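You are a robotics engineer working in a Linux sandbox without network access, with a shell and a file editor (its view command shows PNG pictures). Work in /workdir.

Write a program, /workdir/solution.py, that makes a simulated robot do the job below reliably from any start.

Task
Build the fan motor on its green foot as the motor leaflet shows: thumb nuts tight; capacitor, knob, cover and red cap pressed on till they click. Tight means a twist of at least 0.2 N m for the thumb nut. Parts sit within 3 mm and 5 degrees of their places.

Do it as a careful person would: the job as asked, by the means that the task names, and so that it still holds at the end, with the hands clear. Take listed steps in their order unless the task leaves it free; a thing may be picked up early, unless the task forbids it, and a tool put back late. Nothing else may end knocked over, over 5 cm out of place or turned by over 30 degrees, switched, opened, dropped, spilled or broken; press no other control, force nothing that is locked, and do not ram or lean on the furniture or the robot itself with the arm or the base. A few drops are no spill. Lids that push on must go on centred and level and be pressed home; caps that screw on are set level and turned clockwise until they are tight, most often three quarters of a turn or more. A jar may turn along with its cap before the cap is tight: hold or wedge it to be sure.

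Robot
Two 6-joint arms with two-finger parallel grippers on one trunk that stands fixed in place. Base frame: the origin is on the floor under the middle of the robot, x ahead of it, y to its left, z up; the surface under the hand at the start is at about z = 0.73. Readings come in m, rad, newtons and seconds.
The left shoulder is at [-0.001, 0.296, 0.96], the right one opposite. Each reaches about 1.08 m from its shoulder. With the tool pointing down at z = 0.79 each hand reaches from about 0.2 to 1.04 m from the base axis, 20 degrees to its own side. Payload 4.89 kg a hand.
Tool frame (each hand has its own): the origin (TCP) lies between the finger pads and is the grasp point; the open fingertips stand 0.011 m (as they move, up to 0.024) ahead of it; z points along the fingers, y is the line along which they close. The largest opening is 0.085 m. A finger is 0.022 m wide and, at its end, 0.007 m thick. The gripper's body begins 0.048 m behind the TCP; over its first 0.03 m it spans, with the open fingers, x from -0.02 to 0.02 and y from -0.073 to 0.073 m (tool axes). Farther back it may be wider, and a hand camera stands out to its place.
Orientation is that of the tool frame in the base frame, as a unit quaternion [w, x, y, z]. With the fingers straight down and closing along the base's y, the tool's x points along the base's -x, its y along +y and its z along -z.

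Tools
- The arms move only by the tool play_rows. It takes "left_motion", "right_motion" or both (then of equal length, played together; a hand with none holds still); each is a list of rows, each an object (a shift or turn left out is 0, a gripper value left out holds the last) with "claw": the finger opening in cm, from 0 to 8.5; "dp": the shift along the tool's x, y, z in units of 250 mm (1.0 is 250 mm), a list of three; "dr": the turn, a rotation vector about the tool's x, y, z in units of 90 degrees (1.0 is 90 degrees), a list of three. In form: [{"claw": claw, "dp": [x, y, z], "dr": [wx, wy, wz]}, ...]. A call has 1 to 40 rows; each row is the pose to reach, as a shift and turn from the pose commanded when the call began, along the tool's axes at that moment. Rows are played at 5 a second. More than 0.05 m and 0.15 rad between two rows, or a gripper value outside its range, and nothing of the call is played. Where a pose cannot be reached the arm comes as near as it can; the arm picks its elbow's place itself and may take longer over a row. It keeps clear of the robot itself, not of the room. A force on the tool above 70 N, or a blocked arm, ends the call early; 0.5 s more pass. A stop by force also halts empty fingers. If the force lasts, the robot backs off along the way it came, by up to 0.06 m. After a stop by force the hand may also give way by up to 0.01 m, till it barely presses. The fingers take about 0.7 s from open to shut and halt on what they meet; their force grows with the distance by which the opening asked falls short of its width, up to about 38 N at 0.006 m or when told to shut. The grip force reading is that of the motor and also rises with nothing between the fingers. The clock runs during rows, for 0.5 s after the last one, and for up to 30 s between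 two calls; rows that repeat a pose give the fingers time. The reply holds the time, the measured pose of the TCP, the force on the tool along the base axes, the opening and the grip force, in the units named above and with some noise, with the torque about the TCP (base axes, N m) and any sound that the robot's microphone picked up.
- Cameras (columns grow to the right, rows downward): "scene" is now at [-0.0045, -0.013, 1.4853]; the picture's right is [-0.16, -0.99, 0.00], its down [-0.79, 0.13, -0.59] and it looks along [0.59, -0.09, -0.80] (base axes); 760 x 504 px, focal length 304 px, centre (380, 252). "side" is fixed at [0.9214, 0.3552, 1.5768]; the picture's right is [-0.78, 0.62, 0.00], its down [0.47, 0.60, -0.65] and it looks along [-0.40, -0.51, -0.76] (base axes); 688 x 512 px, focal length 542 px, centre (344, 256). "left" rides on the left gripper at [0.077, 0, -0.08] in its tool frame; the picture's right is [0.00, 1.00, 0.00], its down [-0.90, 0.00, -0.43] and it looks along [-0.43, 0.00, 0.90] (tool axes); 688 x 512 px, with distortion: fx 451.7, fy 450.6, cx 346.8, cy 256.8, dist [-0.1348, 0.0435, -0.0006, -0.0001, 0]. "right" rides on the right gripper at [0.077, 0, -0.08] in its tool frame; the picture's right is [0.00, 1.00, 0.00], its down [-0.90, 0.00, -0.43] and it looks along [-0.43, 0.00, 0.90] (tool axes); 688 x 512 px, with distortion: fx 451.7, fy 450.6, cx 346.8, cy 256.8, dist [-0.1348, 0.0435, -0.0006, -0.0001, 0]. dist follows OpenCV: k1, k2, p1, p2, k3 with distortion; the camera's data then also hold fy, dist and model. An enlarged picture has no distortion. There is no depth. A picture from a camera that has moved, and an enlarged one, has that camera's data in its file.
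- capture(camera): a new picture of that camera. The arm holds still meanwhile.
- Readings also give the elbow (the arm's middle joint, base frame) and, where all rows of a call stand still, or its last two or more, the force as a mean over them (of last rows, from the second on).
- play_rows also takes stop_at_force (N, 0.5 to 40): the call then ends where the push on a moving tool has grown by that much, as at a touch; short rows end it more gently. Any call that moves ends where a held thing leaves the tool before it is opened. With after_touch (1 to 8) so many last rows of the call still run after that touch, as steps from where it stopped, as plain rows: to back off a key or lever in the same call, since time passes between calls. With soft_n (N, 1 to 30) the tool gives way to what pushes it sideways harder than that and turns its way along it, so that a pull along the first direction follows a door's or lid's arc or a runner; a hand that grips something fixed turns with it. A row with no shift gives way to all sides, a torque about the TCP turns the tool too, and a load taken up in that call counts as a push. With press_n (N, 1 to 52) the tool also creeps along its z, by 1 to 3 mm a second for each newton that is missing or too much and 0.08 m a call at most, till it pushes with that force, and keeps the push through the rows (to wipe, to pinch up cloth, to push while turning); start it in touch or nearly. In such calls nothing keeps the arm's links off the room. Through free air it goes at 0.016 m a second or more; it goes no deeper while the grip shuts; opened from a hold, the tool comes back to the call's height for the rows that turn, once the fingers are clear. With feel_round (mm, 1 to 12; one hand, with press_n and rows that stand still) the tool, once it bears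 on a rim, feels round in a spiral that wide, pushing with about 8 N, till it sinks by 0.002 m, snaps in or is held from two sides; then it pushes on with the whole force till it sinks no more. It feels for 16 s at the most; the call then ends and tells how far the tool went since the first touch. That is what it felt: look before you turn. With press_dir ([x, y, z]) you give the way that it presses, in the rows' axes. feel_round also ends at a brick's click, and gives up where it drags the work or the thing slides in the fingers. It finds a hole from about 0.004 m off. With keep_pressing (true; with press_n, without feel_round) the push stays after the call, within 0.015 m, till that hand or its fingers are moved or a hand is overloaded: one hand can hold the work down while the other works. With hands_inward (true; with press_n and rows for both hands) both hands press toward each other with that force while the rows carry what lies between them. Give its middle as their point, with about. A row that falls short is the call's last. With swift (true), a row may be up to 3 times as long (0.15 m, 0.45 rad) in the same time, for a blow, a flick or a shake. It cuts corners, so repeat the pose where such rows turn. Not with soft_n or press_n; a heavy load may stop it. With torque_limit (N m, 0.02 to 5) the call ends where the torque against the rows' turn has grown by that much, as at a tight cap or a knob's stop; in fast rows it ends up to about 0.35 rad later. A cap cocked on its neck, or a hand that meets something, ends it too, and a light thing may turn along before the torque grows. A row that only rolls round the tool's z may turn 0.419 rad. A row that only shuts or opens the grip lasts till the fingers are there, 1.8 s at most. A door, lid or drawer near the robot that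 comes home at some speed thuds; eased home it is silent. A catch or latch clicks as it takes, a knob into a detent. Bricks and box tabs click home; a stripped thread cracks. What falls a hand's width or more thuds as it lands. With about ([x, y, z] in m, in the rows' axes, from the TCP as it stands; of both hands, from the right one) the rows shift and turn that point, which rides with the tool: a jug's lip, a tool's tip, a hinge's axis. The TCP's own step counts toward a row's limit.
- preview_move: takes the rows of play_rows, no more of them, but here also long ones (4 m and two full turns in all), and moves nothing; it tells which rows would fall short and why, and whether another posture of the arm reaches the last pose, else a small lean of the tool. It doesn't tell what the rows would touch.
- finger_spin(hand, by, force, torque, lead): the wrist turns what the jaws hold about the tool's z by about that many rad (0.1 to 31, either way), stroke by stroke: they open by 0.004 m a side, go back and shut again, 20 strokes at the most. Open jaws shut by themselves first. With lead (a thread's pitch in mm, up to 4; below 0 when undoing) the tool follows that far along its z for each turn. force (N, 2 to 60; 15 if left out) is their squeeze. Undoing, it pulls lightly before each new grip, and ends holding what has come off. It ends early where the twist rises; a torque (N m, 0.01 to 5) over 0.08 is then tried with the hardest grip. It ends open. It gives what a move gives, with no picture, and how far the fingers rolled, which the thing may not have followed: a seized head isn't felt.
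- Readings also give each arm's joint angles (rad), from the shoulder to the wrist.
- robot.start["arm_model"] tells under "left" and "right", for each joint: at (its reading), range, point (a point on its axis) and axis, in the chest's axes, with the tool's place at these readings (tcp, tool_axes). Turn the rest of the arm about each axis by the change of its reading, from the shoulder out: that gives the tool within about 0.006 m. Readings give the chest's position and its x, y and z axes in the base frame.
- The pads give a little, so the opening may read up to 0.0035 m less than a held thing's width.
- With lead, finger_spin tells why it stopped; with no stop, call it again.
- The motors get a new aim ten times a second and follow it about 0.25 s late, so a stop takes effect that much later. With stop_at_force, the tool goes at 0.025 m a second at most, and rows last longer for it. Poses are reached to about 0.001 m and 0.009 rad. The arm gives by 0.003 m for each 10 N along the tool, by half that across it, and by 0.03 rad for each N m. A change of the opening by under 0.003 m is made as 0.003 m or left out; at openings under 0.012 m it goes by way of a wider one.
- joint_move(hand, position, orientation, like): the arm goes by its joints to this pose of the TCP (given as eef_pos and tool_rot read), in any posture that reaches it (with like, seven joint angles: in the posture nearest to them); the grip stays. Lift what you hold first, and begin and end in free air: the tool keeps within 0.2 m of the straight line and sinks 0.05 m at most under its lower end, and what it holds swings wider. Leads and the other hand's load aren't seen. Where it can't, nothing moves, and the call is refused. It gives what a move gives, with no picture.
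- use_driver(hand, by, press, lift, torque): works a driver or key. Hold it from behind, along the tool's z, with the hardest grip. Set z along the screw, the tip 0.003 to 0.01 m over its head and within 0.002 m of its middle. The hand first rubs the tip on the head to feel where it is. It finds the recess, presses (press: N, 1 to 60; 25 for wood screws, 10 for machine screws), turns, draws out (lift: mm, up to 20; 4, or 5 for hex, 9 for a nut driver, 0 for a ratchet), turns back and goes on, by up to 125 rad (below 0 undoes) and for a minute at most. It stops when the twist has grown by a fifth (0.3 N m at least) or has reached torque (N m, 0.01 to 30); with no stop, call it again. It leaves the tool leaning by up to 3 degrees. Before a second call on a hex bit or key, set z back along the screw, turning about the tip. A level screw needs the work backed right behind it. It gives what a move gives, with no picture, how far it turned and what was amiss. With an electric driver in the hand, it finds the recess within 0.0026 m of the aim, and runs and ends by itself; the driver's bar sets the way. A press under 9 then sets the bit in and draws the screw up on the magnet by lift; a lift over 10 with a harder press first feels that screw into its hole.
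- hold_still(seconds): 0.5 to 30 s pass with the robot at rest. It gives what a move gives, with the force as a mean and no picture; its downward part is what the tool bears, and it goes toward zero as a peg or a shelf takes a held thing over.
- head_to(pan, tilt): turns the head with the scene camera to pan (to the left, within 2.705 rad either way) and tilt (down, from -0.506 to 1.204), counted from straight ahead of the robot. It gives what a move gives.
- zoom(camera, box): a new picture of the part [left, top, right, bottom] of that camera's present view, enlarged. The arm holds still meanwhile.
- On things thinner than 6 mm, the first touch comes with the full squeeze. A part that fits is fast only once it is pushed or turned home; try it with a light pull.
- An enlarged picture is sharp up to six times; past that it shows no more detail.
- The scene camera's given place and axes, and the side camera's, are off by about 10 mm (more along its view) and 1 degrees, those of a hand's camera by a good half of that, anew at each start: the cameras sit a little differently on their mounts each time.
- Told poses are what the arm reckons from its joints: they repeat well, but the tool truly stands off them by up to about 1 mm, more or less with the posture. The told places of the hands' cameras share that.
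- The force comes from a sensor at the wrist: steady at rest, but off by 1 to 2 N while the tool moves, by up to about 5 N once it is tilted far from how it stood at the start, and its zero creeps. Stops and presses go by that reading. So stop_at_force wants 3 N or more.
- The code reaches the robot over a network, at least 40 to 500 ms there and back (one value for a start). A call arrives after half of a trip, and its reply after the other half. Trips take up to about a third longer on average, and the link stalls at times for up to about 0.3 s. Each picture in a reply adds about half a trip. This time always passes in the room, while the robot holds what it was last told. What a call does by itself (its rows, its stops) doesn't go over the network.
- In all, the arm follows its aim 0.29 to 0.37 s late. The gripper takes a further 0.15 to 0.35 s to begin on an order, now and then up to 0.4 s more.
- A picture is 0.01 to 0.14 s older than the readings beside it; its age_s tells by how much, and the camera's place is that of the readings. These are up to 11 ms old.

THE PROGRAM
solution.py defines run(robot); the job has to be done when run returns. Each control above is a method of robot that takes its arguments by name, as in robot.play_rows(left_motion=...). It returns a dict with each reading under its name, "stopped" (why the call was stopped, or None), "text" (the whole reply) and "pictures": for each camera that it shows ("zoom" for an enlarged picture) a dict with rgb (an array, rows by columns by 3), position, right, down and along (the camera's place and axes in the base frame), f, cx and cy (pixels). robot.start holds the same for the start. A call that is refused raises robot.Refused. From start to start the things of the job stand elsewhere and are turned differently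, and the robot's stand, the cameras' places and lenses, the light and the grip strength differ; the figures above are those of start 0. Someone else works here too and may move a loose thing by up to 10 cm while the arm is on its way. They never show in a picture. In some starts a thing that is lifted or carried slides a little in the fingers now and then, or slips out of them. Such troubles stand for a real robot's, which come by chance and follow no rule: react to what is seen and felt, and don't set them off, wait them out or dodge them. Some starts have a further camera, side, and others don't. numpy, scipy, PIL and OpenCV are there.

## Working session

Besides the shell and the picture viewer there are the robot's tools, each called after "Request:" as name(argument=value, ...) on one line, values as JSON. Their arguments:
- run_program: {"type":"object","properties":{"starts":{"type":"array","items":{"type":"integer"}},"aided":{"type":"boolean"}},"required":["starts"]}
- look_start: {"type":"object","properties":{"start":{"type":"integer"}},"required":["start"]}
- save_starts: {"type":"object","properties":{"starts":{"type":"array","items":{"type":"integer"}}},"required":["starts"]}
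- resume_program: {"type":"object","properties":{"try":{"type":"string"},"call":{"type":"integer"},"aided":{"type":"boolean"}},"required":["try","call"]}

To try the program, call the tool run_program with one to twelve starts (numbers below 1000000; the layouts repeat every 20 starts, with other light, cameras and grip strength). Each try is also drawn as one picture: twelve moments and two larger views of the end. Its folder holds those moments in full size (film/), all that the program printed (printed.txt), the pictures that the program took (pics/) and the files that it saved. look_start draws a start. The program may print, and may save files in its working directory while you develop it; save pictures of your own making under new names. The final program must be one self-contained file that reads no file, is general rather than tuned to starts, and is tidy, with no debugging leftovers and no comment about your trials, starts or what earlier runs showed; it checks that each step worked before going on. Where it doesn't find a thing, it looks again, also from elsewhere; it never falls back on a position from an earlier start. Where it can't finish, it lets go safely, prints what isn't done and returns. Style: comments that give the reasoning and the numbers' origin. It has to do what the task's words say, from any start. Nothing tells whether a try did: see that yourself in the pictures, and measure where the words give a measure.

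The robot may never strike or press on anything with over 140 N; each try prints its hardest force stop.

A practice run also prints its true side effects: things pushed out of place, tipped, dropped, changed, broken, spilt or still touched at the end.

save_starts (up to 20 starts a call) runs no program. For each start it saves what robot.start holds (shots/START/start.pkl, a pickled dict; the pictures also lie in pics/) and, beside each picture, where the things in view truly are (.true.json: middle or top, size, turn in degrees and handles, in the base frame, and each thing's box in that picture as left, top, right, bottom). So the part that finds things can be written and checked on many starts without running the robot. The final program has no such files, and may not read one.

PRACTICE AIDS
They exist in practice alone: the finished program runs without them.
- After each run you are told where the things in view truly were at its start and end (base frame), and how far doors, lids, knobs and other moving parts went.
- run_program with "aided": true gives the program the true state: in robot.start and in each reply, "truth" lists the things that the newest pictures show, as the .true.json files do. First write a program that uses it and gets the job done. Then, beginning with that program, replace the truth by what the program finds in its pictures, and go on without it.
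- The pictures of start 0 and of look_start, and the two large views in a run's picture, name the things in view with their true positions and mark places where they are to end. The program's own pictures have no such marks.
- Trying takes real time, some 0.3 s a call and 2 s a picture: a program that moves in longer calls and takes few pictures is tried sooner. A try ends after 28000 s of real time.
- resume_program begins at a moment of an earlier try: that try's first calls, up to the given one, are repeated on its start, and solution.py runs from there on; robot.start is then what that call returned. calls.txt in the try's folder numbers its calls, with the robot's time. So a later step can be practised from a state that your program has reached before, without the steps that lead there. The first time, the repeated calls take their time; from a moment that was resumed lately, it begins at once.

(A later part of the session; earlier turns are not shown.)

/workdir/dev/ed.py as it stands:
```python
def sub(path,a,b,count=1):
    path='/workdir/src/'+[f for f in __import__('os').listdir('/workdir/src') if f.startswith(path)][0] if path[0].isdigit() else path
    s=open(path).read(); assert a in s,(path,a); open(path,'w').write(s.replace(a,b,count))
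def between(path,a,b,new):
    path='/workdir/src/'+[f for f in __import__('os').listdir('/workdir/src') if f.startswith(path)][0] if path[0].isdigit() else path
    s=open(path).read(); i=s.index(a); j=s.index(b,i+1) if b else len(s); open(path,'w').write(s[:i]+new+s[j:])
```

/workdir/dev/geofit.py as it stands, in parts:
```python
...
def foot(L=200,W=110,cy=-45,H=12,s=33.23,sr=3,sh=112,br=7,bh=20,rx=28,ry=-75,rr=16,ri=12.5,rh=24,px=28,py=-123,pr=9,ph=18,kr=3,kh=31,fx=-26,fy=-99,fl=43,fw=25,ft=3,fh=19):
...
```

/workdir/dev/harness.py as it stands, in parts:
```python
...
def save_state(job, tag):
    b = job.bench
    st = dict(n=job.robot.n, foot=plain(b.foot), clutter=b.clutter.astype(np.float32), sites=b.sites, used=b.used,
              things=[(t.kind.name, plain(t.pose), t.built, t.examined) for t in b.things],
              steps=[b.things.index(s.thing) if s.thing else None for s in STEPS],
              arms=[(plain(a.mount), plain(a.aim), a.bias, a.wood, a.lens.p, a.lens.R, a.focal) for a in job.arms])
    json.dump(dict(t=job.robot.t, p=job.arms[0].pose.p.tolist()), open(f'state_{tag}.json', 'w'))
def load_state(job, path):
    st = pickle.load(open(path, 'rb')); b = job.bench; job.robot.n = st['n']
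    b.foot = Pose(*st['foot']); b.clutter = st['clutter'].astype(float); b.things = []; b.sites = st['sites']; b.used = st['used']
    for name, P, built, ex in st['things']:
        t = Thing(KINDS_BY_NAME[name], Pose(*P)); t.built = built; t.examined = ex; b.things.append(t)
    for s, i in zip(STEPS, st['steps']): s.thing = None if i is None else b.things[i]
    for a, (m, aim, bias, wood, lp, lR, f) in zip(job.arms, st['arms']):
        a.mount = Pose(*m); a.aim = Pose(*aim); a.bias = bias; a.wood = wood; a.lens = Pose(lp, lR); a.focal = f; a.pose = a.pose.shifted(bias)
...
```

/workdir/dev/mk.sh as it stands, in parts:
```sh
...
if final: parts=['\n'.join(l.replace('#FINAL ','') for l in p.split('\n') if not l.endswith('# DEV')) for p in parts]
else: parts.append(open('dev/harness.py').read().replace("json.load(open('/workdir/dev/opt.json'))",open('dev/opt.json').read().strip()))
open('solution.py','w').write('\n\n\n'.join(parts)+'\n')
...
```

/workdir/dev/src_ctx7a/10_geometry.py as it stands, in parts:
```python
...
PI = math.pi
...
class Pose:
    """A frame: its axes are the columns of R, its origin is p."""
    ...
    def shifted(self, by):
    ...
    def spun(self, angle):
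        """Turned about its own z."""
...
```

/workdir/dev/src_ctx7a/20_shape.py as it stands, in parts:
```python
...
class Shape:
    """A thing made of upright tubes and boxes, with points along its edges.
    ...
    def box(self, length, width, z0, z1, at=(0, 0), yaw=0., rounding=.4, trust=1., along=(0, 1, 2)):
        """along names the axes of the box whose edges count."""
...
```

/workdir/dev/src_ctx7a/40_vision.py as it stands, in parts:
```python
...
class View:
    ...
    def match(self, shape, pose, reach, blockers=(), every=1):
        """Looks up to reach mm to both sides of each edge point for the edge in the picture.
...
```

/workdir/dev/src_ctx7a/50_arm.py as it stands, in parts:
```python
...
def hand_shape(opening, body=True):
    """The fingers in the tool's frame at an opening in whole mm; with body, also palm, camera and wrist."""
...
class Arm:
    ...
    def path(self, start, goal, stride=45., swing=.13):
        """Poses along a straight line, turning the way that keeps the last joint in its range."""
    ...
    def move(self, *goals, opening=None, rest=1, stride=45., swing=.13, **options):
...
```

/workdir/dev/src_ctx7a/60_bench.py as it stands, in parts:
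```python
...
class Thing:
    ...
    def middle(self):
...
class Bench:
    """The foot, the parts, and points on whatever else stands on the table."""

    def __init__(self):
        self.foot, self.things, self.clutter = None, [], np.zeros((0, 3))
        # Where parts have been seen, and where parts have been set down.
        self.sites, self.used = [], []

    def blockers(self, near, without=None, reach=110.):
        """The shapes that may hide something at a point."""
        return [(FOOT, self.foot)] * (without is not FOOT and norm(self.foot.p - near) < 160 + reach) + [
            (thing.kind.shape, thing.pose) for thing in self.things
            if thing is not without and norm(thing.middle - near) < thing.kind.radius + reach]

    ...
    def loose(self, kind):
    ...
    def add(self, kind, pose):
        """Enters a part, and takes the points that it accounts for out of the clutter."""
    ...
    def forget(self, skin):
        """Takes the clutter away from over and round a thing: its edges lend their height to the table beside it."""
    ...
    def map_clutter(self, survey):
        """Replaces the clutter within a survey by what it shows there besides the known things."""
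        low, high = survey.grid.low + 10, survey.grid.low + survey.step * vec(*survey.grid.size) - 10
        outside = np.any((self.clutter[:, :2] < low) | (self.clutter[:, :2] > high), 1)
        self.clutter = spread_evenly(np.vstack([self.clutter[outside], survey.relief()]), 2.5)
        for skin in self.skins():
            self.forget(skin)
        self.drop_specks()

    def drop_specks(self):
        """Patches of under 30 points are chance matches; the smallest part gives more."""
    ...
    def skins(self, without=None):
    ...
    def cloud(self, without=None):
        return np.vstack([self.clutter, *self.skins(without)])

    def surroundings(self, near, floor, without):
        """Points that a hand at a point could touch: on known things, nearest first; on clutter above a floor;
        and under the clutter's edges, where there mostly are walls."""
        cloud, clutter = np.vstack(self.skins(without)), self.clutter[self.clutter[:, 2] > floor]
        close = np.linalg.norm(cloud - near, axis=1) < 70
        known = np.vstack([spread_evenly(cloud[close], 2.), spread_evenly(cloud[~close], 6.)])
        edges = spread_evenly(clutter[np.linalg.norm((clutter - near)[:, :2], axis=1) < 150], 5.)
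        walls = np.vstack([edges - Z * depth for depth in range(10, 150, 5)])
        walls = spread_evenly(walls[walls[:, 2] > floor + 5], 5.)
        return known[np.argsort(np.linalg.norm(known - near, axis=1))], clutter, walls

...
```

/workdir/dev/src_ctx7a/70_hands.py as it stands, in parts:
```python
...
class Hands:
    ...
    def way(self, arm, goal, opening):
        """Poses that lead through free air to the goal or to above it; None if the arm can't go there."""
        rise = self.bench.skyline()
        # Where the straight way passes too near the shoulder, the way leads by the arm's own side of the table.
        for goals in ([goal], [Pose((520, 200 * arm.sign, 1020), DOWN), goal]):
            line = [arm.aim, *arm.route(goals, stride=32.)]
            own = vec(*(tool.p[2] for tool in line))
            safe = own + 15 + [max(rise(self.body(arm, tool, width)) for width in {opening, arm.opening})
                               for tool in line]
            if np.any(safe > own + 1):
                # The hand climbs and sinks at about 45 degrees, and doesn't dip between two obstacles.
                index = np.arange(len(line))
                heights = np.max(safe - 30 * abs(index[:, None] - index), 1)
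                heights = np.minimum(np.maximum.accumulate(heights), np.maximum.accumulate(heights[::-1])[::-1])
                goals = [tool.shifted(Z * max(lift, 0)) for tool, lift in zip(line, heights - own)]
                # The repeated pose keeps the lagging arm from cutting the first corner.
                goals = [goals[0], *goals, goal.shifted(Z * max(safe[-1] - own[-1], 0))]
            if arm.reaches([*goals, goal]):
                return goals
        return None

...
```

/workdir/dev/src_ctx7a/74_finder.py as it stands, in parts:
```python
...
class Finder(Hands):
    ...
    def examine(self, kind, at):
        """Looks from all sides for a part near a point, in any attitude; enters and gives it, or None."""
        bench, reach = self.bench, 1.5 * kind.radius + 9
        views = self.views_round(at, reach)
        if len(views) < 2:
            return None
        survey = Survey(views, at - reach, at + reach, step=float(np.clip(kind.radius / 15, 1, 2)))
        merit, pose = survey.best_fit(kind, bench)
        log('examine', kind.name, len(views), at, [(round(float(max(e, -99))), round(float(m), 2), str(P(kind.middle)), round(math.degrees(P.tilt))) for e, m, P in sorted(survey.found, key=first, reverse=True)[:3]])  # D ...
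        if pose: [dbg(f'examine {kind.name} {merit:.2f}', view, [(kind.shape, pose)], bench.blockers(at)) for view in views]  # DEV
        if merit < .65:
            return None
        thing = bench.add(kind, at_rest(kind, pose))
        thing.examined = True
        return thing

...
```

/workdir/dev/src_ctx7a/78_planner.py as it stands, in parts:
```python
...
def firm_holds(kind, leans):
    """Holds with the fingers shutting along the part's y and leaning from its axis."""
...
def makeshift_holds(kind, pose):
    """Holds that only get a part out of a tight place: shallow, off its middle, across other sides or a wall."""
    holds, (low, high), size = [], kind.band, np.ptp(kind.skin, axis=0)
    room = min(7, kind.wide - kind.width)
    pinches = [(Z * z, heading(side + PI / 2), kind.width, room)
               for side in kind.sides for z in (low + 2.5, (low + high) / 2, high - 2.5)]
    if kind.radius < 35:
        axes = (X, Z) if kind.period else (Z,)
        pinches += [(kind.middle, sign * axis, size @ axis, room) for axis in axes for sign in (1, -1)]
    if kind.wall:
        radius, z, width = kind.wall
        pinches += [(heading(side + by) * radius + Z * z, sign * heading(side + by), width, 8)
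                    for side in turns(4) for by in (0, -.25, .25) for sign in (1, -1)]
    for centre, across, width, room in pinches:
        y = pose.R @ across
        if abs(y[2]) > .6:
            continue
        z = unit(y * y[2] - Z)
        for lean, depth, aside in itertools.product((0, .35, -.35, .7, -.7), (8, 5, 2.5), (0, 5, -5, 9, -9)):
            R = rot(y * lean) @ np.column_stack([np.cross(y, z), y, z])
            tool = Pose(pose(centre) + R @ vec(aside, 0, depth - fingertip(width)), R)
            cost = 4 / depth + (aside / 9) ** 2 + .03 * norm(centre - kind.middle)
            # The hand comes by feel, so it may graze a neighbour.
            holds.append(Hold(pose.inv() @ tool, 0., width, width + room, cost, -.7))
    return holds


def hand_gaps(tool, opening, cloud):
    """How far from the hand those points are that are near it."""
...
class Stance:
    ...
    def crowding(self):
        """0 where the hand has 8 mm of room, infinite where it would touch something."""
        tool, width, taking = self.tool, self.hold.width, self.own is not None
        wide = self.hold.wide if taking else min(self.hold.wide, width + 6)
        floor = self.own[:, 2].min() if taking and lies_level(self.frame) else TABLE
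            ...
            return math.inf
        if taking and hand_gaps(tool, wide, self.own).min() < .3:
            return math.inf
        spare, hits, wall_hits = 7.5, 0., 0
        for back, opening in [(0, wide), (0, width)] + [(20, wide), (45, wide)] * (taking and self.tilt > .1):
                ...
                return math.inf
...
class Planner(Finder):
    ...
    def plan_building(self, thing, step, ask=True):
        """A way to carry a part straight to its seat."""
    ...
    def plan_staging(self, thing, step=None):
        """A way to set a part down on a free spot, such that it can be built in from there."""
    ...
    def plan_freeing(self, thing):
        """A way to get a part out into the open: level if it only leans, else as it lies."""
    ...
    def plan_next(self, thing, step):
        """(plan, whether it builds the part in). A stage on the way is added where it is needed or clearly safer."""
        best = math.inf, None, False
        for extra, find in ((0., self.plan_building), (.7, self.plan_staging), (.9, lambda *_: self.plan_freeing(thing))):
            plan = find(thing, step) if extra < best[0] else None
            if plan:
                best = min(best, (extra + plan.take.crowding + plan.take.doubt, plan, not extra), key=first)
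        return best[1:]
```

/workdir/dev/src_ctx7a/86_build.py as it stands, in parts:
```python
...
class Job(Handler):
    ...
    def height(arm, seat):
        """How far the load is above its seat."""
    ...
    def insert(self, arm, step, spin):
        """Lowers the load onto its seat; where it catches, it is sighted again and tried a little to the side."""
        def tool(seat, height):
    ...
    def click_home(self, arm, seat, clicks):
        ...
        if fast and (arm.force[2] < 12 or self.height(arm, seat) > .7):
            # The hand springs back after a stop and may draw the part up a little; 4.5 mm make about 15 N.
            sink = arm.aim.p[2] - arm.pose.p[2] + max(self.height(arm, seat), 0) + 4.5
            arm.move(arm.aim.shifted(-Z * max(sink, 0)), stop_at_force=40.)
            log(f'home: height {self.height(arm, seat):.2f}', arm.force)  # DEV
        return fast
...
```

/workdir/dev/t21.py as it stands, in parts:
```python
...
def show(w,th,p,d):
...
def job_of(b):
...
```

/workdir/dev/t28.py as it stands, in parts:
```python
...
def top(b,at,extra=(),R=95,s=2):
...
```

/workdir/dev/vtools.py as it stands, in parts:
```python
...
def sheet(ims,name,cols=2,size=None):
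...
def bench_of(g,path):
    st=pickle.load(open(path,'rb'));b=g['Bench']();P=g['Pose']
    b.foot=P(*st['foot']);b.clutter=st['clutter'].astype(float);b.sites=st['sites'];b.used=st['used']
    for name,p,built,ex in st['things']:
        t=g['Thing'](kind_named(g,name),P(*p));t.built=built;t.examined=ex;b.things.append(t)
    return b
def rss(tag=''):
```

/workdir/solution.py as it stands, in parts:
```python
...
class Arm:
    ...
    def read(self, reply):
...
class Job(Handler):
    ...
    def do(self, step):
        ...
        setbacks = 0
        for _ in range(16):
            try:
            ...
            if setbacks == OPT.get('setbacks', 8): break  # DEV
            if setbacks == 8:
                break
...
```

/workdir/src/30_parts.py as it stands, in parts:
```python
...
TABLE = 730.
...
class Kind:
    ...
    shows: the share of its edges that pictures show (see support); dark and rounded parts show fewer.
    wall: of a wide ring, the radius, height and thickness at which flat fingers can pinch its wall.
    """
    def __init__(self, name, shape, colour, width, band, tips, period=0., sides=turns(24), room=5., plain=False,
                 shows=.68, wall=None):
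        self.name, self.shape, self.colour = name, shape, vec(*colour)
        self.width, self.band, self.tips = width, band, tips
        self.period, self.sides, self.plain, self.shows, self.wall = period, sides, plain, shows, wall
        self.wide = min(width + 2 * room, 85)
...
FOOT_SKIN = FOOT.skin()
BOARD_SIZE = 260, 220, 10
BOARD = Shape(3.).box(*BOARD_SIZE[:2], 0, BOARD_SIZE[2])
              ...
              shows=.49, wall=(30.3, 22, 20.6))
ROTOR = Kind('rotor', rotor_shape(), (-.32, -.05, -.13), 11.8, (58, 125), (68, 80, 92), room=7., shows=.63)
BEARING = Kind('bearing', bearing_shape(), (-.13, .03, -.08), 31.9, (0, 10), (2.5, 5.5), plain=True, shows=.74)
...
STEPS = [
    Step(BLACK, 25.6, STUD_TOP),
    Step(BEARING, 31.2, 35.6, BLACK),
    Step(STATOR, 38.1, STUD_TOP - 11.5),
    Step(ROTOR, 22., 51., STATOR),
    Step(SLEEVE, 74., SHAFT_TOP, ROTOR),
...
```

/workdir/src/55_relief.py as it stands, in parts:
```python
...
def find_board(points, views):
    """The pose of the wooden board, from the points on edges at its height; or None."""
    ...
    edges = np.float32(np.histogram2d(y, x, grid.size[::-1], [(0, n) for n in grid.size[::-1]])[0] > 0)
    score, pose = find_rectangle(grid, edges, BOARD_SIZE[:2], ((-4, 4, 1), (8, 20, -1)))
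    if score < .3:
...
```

View /workdir/pics/t.png

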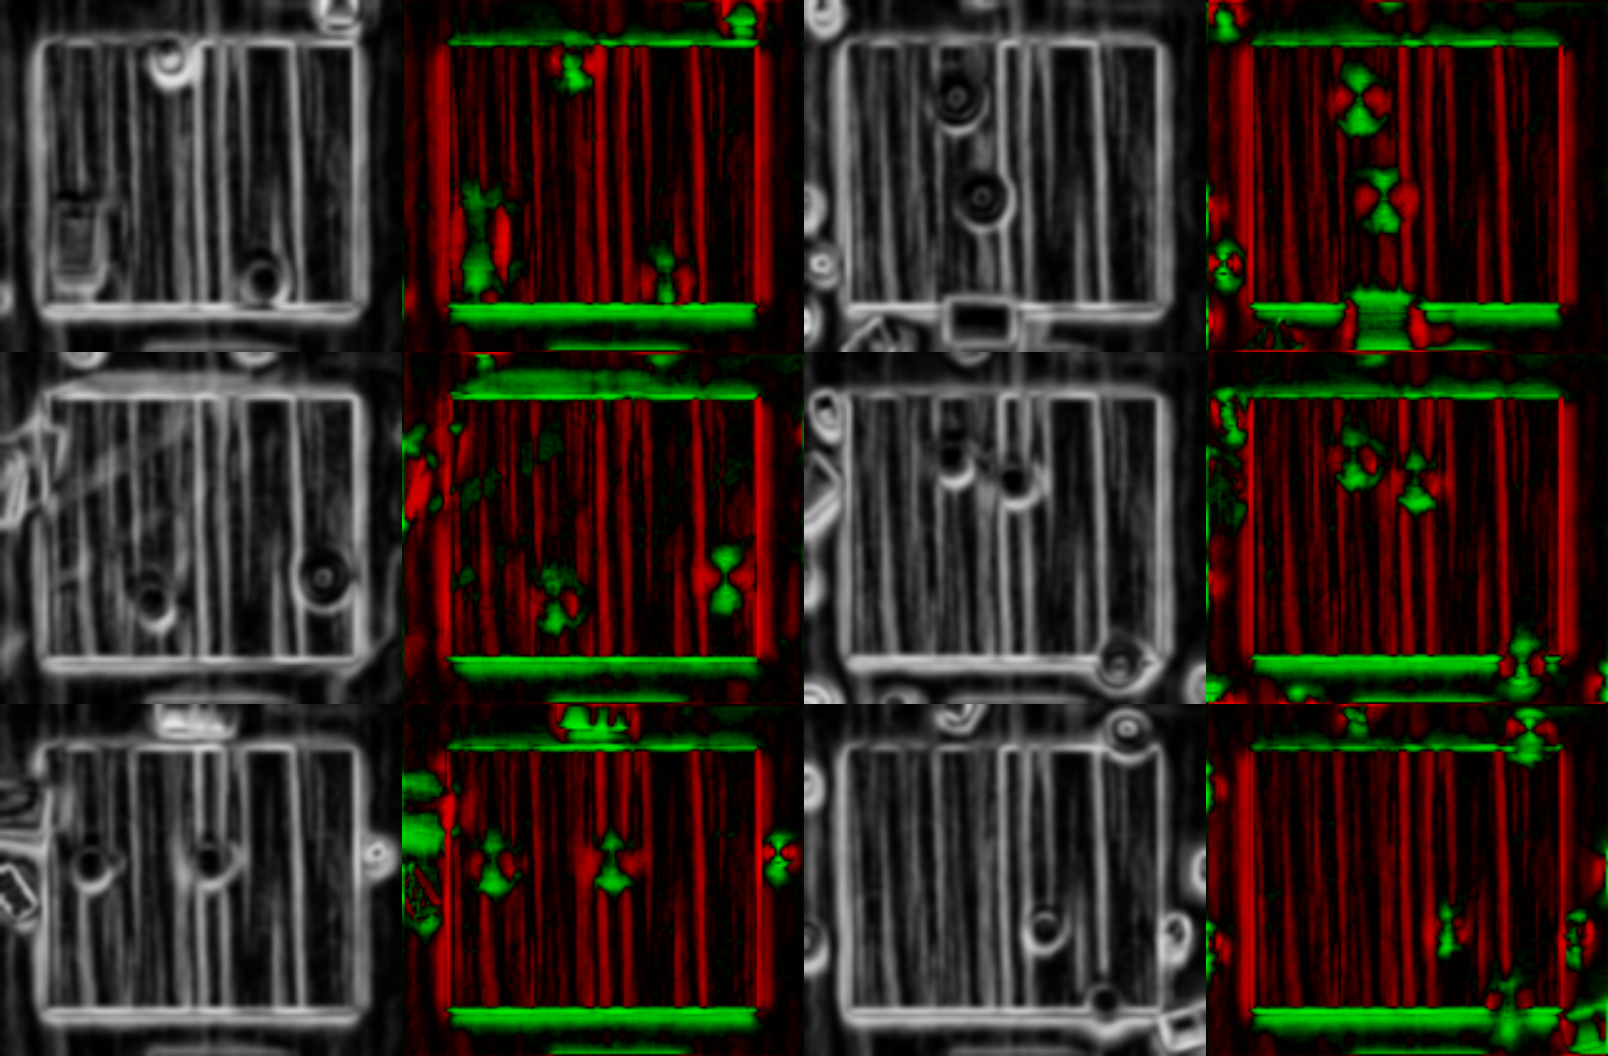

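```bash
cd /workdir && sed -i 's/^BOARD_SIZE = 260, 220, 10/BOARD_SIZE = 250, 210, 10/' src/30_parts.py && sed -i 's/((-4, 4, 1), (8, 20, -1))/((-3, 6, 1), (12, 24, -1))/' src/55_relief.py && python dev/t31.py 23.37 23.30 23.34 23.22 23.23 23.26 23.31 23.32 23.39 23.20 22.7 22.8 22.15 22.16 22.18
```

```text
023_start37 [ -10.2 -287.8   -0. ] 0.0 sup 0.64 [-0.7 -0.2  1.   0.2] 1.0s
023_start30 [  -9.8 -287.7   -0. ] -0.1 sup 0.57 [-0.2 -0.8  0.9  0.2] 1.0s
023_start34 [ -10.3 -288.    -0. ] -0.0 sup 0.61 [-0.6 -0.2  1.2  0.2] 1.0s
023_start22 [ -10.4 -287.5   -0. ] -0.0 sup 0.57 [-1.  -0.2  1.1  0.1] 0.9s
023_start23 [ -10.9 -288.    -0. ] -0.1 sup 0.61 [-0.9 -0.2  1.   0.2] 0.8s
023_start26 [ -11.2 -287.8   -0. ] -0.2 sup 0.54 [-0.9 -0.   1.1  0.3] 0.8s
023_start31 [ -10.8 -287.7   -0. ] -0.1 sup 0.57 [-0.8 -0.1  1.1  0.1] 0.8s
023_start32 [ -10.2 -287.8   -0. ] 0.2 sup 0.57 [-0.8 -0.1  1.1  0.1] 0.8s
023_start39 [ -11.  -287.6   -0. ] -0.3 sup 0.58 [-0.8 -0.1  1.1  0.2] 0.9s
023_start20 [ -10.5 -287.4   -0. ] 0.1 sup 0.65 [-0.6 -0.1  0.8  0.3] 0.8s
022_start7 [ -11.  -287.9   -0. ] -0.2 sup 0.61 [-1.  -0.2  0.9  0.1] 0.8s
022_start8 [ -10.8 -287.8   -0. ] -0.0 sup 0.62 [-0.7 -0.1  0.7  0.2] 0.8s
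022_start15 [ -10.4 -287.9   -0. ] 0.0 sup 0.60 [-0.6 -0.2  1.1  0.2] 0.8s
022_start16 [ -11.2 -287.9   -0. ] -0.1 sup 0.63 [-1.   0.   1.   0.3] 0.8s
022_start18 [ -10.6 -287.7   -0. ] 0.1 sup 0.59 [-0.7 -0.2  1.   0.2] 0.8s
```

```bash
cd /workdir && grep -h "^examine" runs/02[0-3]_*/log.txt | python -c "
import sys,re
rows=[]
for l in sys.stdin:
    m=re.match(r'examine (.*?) \d \[.*?\] \[\((-?\d+), ([\d.]+), .(\[.*?\])., (\d+)',l)
    if m: rows.append((m[1],int(m[2]),float(m[3]),m[4],m[5]))
print(len(rows))
for r in sorted(rows,key=lambda r:r[2]):
    if .4<r[2]<.76 and r[1]>0: print(r)
"
```

```text
204
('black end shield', 614, 0.42, '[524.13 -20.81 765.08]', '8')
('thumb nut', 28, 0.5, '[ 616.71 -142.16  758.8 ]', '88')
('rotor', 93, 0.55, '[455.59  82.08 752.57]', '90')
('rotor', 103, 0.58, '[691.25 -68.04 751.56]', '92')
('rotor', 143, 0.62, '[691.44 -68.24 751.14]', '92')
('rotor', 158, 0.63, '[691.44 -68.12 751.03]', '92')
('cover', 178, 0.67, '[489.32 288.65 739.63]', '0')
('rotor', 229, 0.68, '[691.52 -68.86 751.66]', '90')
('rotor', 234, 0.69, '[777.42  49.84 751.82]', '90')
('rotor', 214, 0.69, '[508.78  88.92 751.66]', '90')
('rotor', 223, 0.71, '[777.72  48.71 751.82]', '91')
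('rotor', 245, 0.72, '[508.58  88.76 751.79]', '90')
('rotor', 246, 0.72, '[508.71  88.58 751.46]', '90')
('rotor', 255, 0.73, '[508.86  89.14 751.55]', '90')
('rotor', 253, 0.74, '[778.14  48.93 751.87]', '91')
('rotor', 269, 0.74, '[403.    84.3  754.26]', '90')
('rotor', 251, 0.75, '[778.03  48.75 751.33]', '90')
```

```bash
cd /workdir && python - <<'E'
import sys;sys.path.insert(0,'dev')
from ed import *
sub('30','BOARD_SIZE = 250, 210, 10\nBOARD = Shape(3.).box(*BOARD_SIZE[:2], 0, BOARD_SIZE[2])\n','BOARD_SIZE = 249, 211.5, 10\nBOARD = Shape(3.).box(*BOARD_SIZE[:2], 0, BOARD_SIZE[2])\n')
sub('30','room=7., shows=.63)','room=7., shows=.58)')
sub('74','if merit < .65:','if merit < .55:')
sub('60','''    """The foot, the parts, and points on whatever else stands on the table."""

    def __init__(self):
        self.foot, self.things, self.clutter = None, [], np.zeros((0, 3))
''','''    """The foot, the parts, points on the wooden board, and points on whatever else stands on the table."""

    def __init__(self):
        self.foot, self.things, self.board, self.clutter = None, [], np.zeros((0, 3)), np.zeros((0, 3))
''')
sub('60','''        for skin in self.skins():
            self.forget(skin)
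        self.drop_specks()
''','''        board = None if len(self.board) else find_board(self.clutter, survey.views)
        if board:
            self.board = board(np.array([point for point in BOARD.skin() if point[2] > 1]))
        # The board's walls and shadow reach out 12 mm from its edge in the maps.
        beside = cKDTree(self.board[:, :2]).query(self.clutter[:, :2], distance_upper_bound=12.)[0] < 12
        self.clutter = self.clutter[~beside | (self.clutter[:, 2] > TABLE + BOARD_SIZE[2] + 5)]
        for skin in self.skins():
            self.forget(skin)
        self.drop_specks()
''')
sub('60','return np.vstack([self.clutter, *self.skins(without)])','return np.vstack([self.clutter, self.board, *self.skins(without)])')
sub('60','''        """Points that a hand at a point could touch: on known things, nearest first; on clutter above a floor;
        and under the clutter's edges, where there mostly are walls."""
        cloud, clutter = np.vstack(self.skins(without)), self.clutter[self.clutter[:, 2] > floor]
''','''        """Points above a floor that a hand at a point could touch: on known things, nearest first; on the clutter;
        and under the clutter's edges, where there mostly are walls."""
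        board, clutter = (points[points[:, 2] > floor] for points in (self.board, self.clutter))
        cloud = np.vstack([board, *self.skins(without)])
''')
sub('70','''                # The hand climbs and sinks at about 45 degrees, and doesn't dip between two obstacles.
                index = np.arange(len(line))
                heights = np.max(safe - 30 * abs(index[:, None] - index), 1)
''','''                # The hand stays high till a step past an obstacle, climbs and sinks at about 45 degrees,
                # and doesn't dip between two obstacles.
                index = np.arange(len(line))
                heights = np.max(safe - 30 * np.maximum(abs(index[:, None] - index) - 1, 0), 1)
''')
sub('70','''                # The repeated pose keeps the lagging arm from cutting the first corner.
                goals = [goals[0], *goals, goal.shifted''','''                # The repeated poses keep the lagging arm from cutting the corners.
                goals = [goals[0], *goals, goals[-1], goal.shifted''')
sub('78','''        if taking and hand_gaps(tool, wide, self.own).min() < .3:
            return math.inf
''','''        # The open fingers must pass the part, and nothing wider of it may lie between them.
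        if taking and any(hand_gaps(tool, opening, self.own).min() < .3 for opening in (wide, min(width + 3.5, wide))):
            return math.inf
''')
between('78','''        best = math.inf, None, False
''',None,'''        best = math.inf, None, False
        ways = (0., self.plan_building), (1.5, self.plan_staging), (2., lambda thing, _: self.plan_freeing(thing))
        for extra, find in ways:
            plan = find(thing, step) if extra < best[0] else None
            if plan:
                best = min(best, (extra + plan.take.crowding + plan.take.doubt, plan, not extra), key=first)
        return best[1:]
''')
sub('86','''            # The hand springs back after a stop and may draw the part up a little; 4.5 mm make about 15 N.
            sink = arm.aim.p[2] - arm.pose.p[2] + max(self.height(arm, seat), 0) + 4.5
            arm.move(arm.aim.shifted(-Z * max(sink, 0)), stop_at_force=40.)
''','''            # The hand springs back after a stop and may pull at the part. With the pads, it gives 0.45 mm for each N.
            sink = max(self.height(arm, seat), 0) + .45 * max(18 - arm.force[2], 0)
            arm.move(arm.aim.shifted(-Z * sink), stop_at_force=40.)
''')
sub('dev/harness.py','clutter=b.clutter.astype(np.float32),','clutter=b.clutter.astype(np.float32), board=b.board.astype(np.float32),')
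sub('dev/harness.py',"b.things = []; b.sites","b.board = st.get('board', b.board).astype(float); b.things = []; b.sites")
sub('dev/vtools.py',"b.sites=st['sites'];b.used=st['used']\n","""b.sites=st['sites'];b.used=st['used']
    if 'board' in st: b.board=st['board'].astype(float)
    else:
        import numpy as np
        B=b.foot@P((-10.5,-287.7,0));b.board=B(np.array([p for p in g['BOARD'].skin() if p[2]>1]))
        b.clutter=b.clutter[(g['cKDTree'](b.board[:,:2]).query(b.clutter[:,:2])[0]>=12)|(b.clutter[:,2]>745)];b.drop_specks()
""")
E
python dev/slips.py 23 2>&1 | tail -5
cat > dev/t33.py <<'E'
import sys;sys.path.insert(0,'dev')
from t21 import *
for k in {s.kind for s in STEPS}:
    H=firm_holds(k,(0,.3,.62,.8,.98,1.25,PI/2,1.9,2.36));a=b=0;lost=set()
    for h in H:
        if h.spin!=k.sides[0]: continue
        t=Pose().spun(h.spin)@h.pose
        ok=hand_gaps(t,h.wide,k.skin).min()>=.3;a+=ok
        if ok and hand_gaps(t,min(h.wide,h.width+3.5),k.skin).min()<.3: lost.add(round(h.cost,2))
    print(k.name,a,sorted(lost))
E
python dev/t33.py; python dev/t29.py 23.30 23.34 23.22 23.23 23.26 > /tmp/a.txt & python dev/t29.py 23.31 23.32 23.37 23.39 23.20 > /tmp/b.txt; wait; cat /tmp/a.txt /tmp/b.txt
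```

```text
023_start26 build thumb nut right lean  dt 4.6 from [ 218. -373.   31.] at [ 136. -239.   88.] in row 8 | [(-36, 0.27, '[ 682.3 -138.8 744.04]', 94), (-38,
023_start32 build bearing left lean -0  dt 5.3 from [-186.  -60.   29.] at [-73. -23. 133.] in row 7 | [(1, 0.04, '[450.66 -70.22 757.65]', 85), (0, 0.04, 
023_start32 stage rotor right lean 67 w dt 5.7 from [ -9. 139.  42.] at [-66. 112. 126.] in row 9 | [(93, 0.55, '[455.59 82.08 752.57]', 90), (18, 0.47
stator 26 []
cover 26 []
terminal block 17 []
bearing 26 []
red cap 17 []
collar 17 []
silver end shield 7 [0.3, 0.62]
knob 22 []
black end shield 5 []
sleeve 20 []
rotor 35 []
capacitor 26 []
fan 7 []
thumb nut 17 []
23.30
   build bearing [735.2  31.4 735. ] 0 left lean -0 w 32 cost 0.1 low 5.5 tilts 0 0 crowd 0.00 1.55 1.3s
   stage bearing [ 632.4 -314.   740.9] 24 right lean -0 w 32 cost 0.1 low 4.8 tilts 24 0 crowd 0.09 0.00 1.3s
   stage terminal block [ 589.8 -391.2  737.5] 0 right lean 0 w 36 cost 0.8 low 2.5 tilts 0 0 crowd 0.06 0.00 1.4s
   total 11 s
23.34
   build bearing [443.8 -53.  745.3] 0 left lean -0 w 32 cost 0.1 low 15.8 tilts 0 0 crowd 0.00 1.55 1.0s
   stage capacitor [389.9  -9.8 742.6] 90 left lean 90 w 25 cost 1.0 low 2.7 tilts 15 15 crowd 0.08 0.00 3.6s
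   stage terminal block [ 592.4 -268.3  737.5] 0 right lean -0 w 36 cost 1.1 low 2.5 tilts 0 0 crowd 0.17 0.00 0.9s
   build cover [ 504.6 -192.2  751.2] 0 right lean -0 w 33 cost 0.1 low 23.8 tilts 0 0 crowd 1.56 0.05 0.9s
   total 12 s
23.22
   build bearing [447.7  81.1 735. ] 0 left lean -0 w 32 cost 0.1 low 5.5 tilts 0 0 crowd 0.00 1.55 1.0s
   stage bearing [ 696.5 -364.3  740.8] 23 right lean -0 w 32 cost 0.1 low 7.0 tilts 23 0 crowd 0.11 0.00 1.0s
   stage thumb nut [ 734.2 -204.2  740.6] 49 right lean -36 w 24 cost 0.6 low 4.1 tilts 17 36 crowd 0.19 0.00 0.7s
   stage capacitor [ 753.1 -130.7  742.6] 90 right lean 90 w 52 cost 0.5 low 4.5 tilts 0 0 crowd 0.00 0.00 2.1s
   total 10 s
23.23
   build bearing [452.6  12.8 735. ] 0 right lean -0 w 32 cost 0.1 low 5.5 tilts 0 0 crowd 0.00 1.55 0.9s
   stage capacitor [ 660.7 -448.   742.6] 90 right lean -90 w 25 cost 1.6 low 1.5 tilts 0 0 crowd 0.00 0.00 0.8s
   total 7 s
23.26
   build bearing [ 532.2 -179.8  745.4] 0 left lean -0 w 32 cost 0.1 low 15.9 tilts 0 0 crowd 0.00 1.55 0.7s
   stage capacitor [438.2 -55.7 742.6] 90 right lean 90 w 52 cost 0.8 low 7.5 tilts 0 0 crowd 0.16 0.00 4.9s
   stage cover [530.6 -81.4 745.9] 24 right lean 0 w 49 cost 1.1 low 8.6 tilts 20 4 crowd 0.22 0.00 2.0s
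   total 15 s
23.31
   build bearing [697.3 -45.8 735. ] 0 right lean -0 w 32 cost 0.1 low 5.5 tilts 0 0 crowd 0.00 1.55 1.8s
   stage rotor [777.4  49.8 751.7] 90 left lean 90 w 12 cost 1.2 low 11.0 tilts 30 30 crowd 0.87 0.00 22.7s
   build thumb nut [ 607.2 -496.3  737. ] 0 right lean -0 w 24 cost 0.0 low 6.0 tilts 0 0 crowd 0.91 0.07 0.5s
   stage capacitor [ 675.8 -475.7  742.6] 90 right lean 90 w 25 cost 0.7 low 4.5 tilts 0 0 crowd 0.08 0.00 2.2s
   stage red cap [ 716.6 -144.7  737.8] 10 right lean -0 w 22 cost 0.0 low 1.7 tilts 10 0 crowd 0.00 0.00 0.6s
   total 32 s
23.32
   build bearing [ 323.7 -119.   735. ] 0 left lean -0 w 32 cost 0.1 low 5.5 tilts 0 0 crowd 0.00 1.55 0.8s
   stage rotor [508.9  89.1 751.7] 90 right lean 113 w 12 cost 1.9 low 10.7 tilts 36 36 crowd 2.14 0.00 10.0s
   stage capacitor [ 546.3 -467.   749. ] 107 right lean -109 w 25 cost 1.9 low 5.4 tilts 14 19 crowd 0.29 0.00 2.2s
   total 21 s
23.37
   build bearing [445.8 -22.2 735. ] 0 left lean -0 w 32 cost 0.1 low 5.5 tilts 0 0 crowd 0.00 1.55 1.4s
   stage capacitor [ 542.7 -333.1  742.6] 90 right lean 90 w 52 cost 0.5 low 4.5 tilts 0 0 crowd 0.00 0.00 2.2s
   stage cover [ 399.8 -254.3  745.2] 12 left lean -0 w 33 cost 0.1 low 15.2 tilts 12 0 crowd 0.09 0.00 0.7s
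   total 12 s
23.39
   build bearing [ 287.9 -447.9  735. ] 0 left lean -0 w 32 cost 0.1 low 5.5 tilts 0 0 crowd 0.00 1.55 1.1s
   stage cover [ 603.1 -366.8  745.1] 11 right lean -0 w 33 cost 0.0 low 9.7 tilts 11 0 crowd 0.00 0.00 0.5s
   total 10 s
23.20
   build bearing [ 688.6 -151.2  735. ] 0 right lean -0 w 32 cost 0.1 low 5.5 tilts 0 0 crowd 0.00 1.55 1.5s
   total 11 s
```

```bash
cd /workdir && cat > dev/t34.py <<'E'
import sys;sys.path.insert(0,'dev')
from t28 import *
ims=[]
for d,i in [('023_start31',3),('023_start32',3),('023_start34',14),('023_start31',7)]:
    b=bench_of(G,f'runs/{d}/state_{0 if i==3 else i}.pkl');job=job_of(b);k=STEPS[i].kind;th=min(b.loose(k),key=lambda t:t.middle[1])
    for nm,p in (('build',job.plan_building(th,STEPS[i])),('stage',job.plan_staging(th,STEPS[i]) if i==3 else None)):
        if not p: print(d,nm,None);continue
        show(nm,th,p,0);t=p.take;pts=t.tool(hand_shape(round(t.hold.wide)).skin(3));ims.append(top(b,th.middle,[pts[pts[:,2]<790]],R=120))
        print('    spare',hand_gaps(t.tool,t.hold.wide,t.known).min(),'hits',np.clip(.4-hand_gaps(t.tool,t.hold.wide,t.clutter)/10,0,1).sum(),'walls',np.sum(hand_gaps(t.tool,t.hold.wide,t.walls)<1))
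sheet(ims,'t',3)
E
python dev/t34.py
```

```text
   build rotor [777.4  49.8 751.7] 90 left lean -56 w 12 cost 1.0 low 2.1 tilts 44 56 crowd 3.94 0.18 0.0s
    spare 33.79767951432138 hits 21.418547794594883 walls 9
   stage rotor [777.4  49.8 751.7] 90 left lean -56 w 12 cost 1.0 low 2.1 tilts 44 34 crowd 3.94 0.00 0.0s
    spare 33.79767951432138 hits 21.418547794594883 walls 9
023_start32 build None
023_start32 stage None
   build cover [ 504.6 -192.2  751.2] 0 right lean -0 w 33 cost 0.1 low 23.8 tilts 0 0 crowd 1.56 0.04 0.0s
    spare 99.0 hits 15.577247707642707 walls 0
023_start34 stage None
   build thumb nut [ 607.1 -496.2  737. ] 0 right lean -0 w 24 cost 0.0 low 6.0 tilts 0 0 crowd 0.02 0.07 0.0s
    spare 14.51724033791315 hits 0.16990056371310686 walls 0
023_start31 stage None
```

View /workdir/pics/t.png

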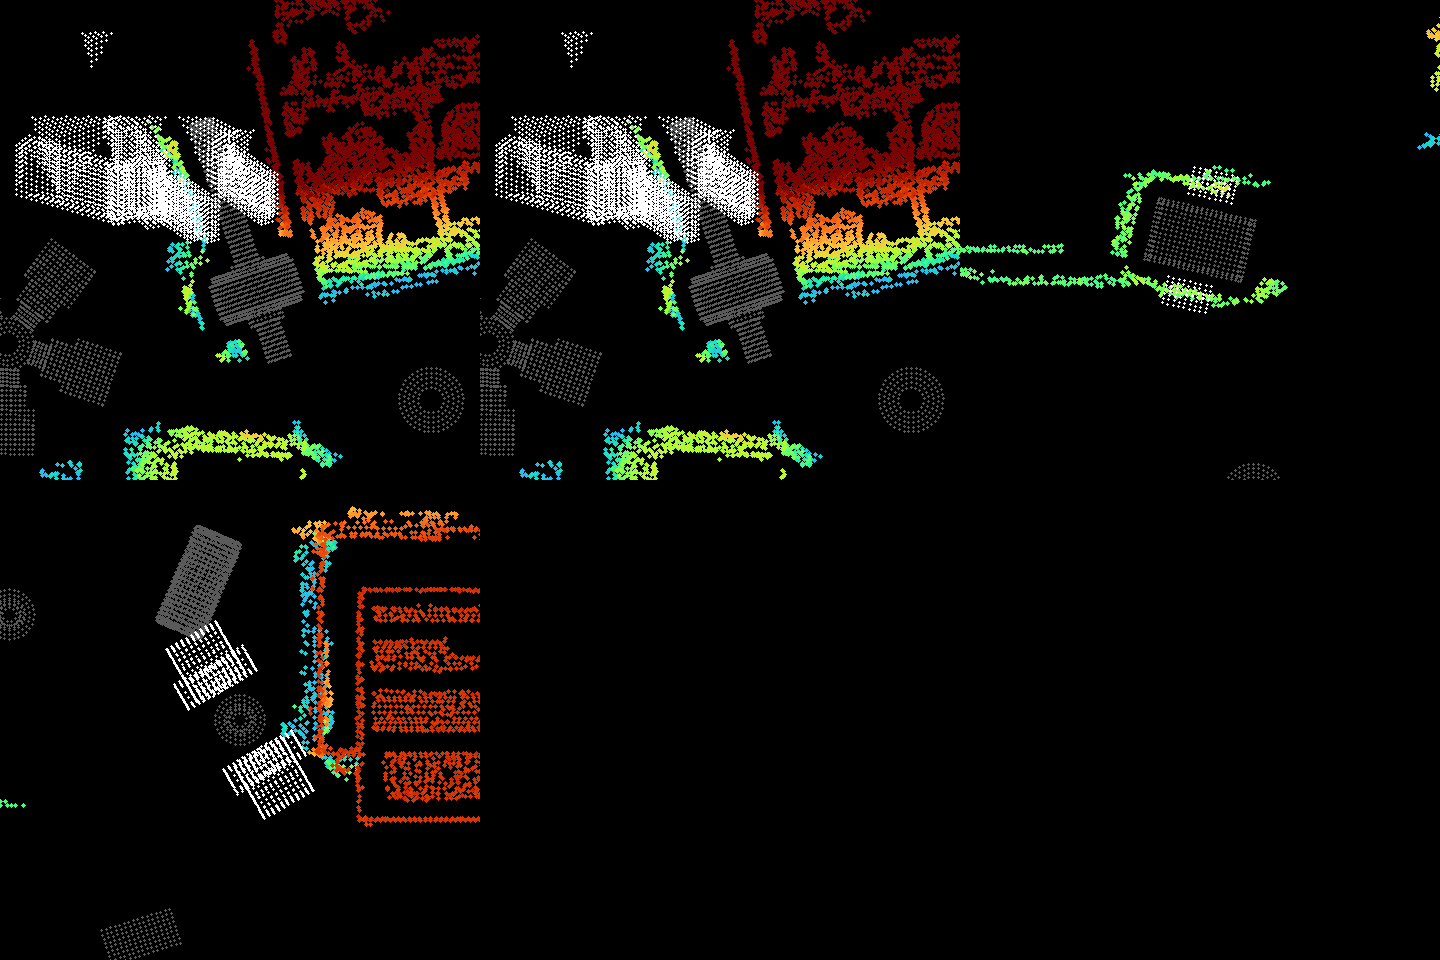

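```bash
cd /workdir && python - <<'E'
import sys;sys.path.insert(0,'dev')
from ed import *
sub('30','room=7., shows=.58)','room=7., shows=.58,\n             pinch=(0, 36.4, 43.5))')
sub('30','    wall: of a wide ring, the radius, height and thickness at which flat fingers can pinch its wall.','    pinch: radius, height and thickness of another place that flat fingers can take: a ring\'s wall, the rotor\'s core.')
sub('30','wall=None','pinch=None');sub('30','wall=(','pinch=(',9)
sub('30','self.shows, self.wall = period, sides, plain, shows, wall','self.shows, self.pinch = period, sides, plain, shows, pinch')
sub('78','kind.wall','kind.pinch',9)
E
cat > dev/t35.py <<'E'
import sys;sys.path.insert(0,'dev')
from t28 import *
ims=[]
for d,i in [('023_start31',3),('023_start32',3)]:
    b=bench_of(G,f'runs/{d}/state_{i}.pkl');job=job_of(b);k=STEPS[i].kind;th=min(b.loose(k),key=lambda t:t.middle[1])
    T=time.time();p,once=job.plan_next(th,STEPS[i]);show(str(once),th,p,time.time()-T)
    t=p.take;pts=t.tool(hand_shape(round(t.hold.wide)).skin(3));ims.append(top(b,th.middle,[pts[pts[:,2]<775]],R=120))
    print('    spare',hand_gaps(t.tool,t.hold.wide,t.known).min(),'hits',np.clip(.4-hand_gaps(t.tool,t.hold.wide,t.clutter)/10,0,1).sum(),'walls',np.sum(hand_gaps(t.tool,t.hold.wide,t.walls)<1))
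sheet(ims,'t',2)
E
python dev/t35.py
```

```text
   False rotor [777.4  49.8 751.7] 90 left lean 90 w 12 cost 1.2 low 11.0 tilts 30 30 crowd 0.87 0.00 44.2s
    spare 35.64455112542962 hits 6.651511705734809 walls 1
   False rotor [508.9  89.1 751.7] 90 left lean 90 w 44 cost 1.6 low 6.9 tilts 14 14 crowd 0.26 0.00 8.2s
    spare 6.508644844298431 hits 2.4794446803529007 walls 0
```

View /workdir/pics/t.png

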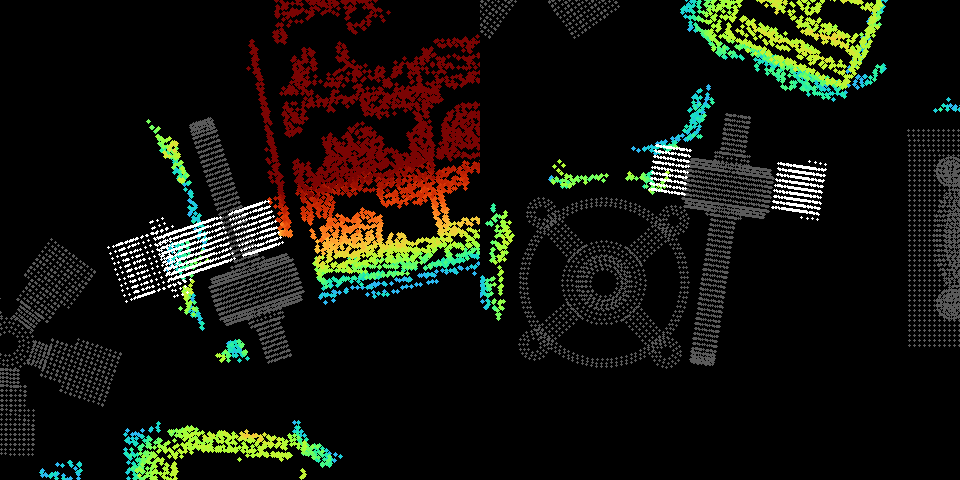

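```bash
cd /workdir && python - <<'E'
import sys;sys.path.insert(0,'dev')
from ed import *
sub('86','for _ in range(16):','for _ in range(24):')
sub('86','if setbacks == 8:','if setbacks == 12:')
E
echo '{"setbacks":7}' > dev/opt.json; dev/mk.sh && python -c "import ast;ast.parse(open('solution.py').read())"
```

```text
(no output)
```

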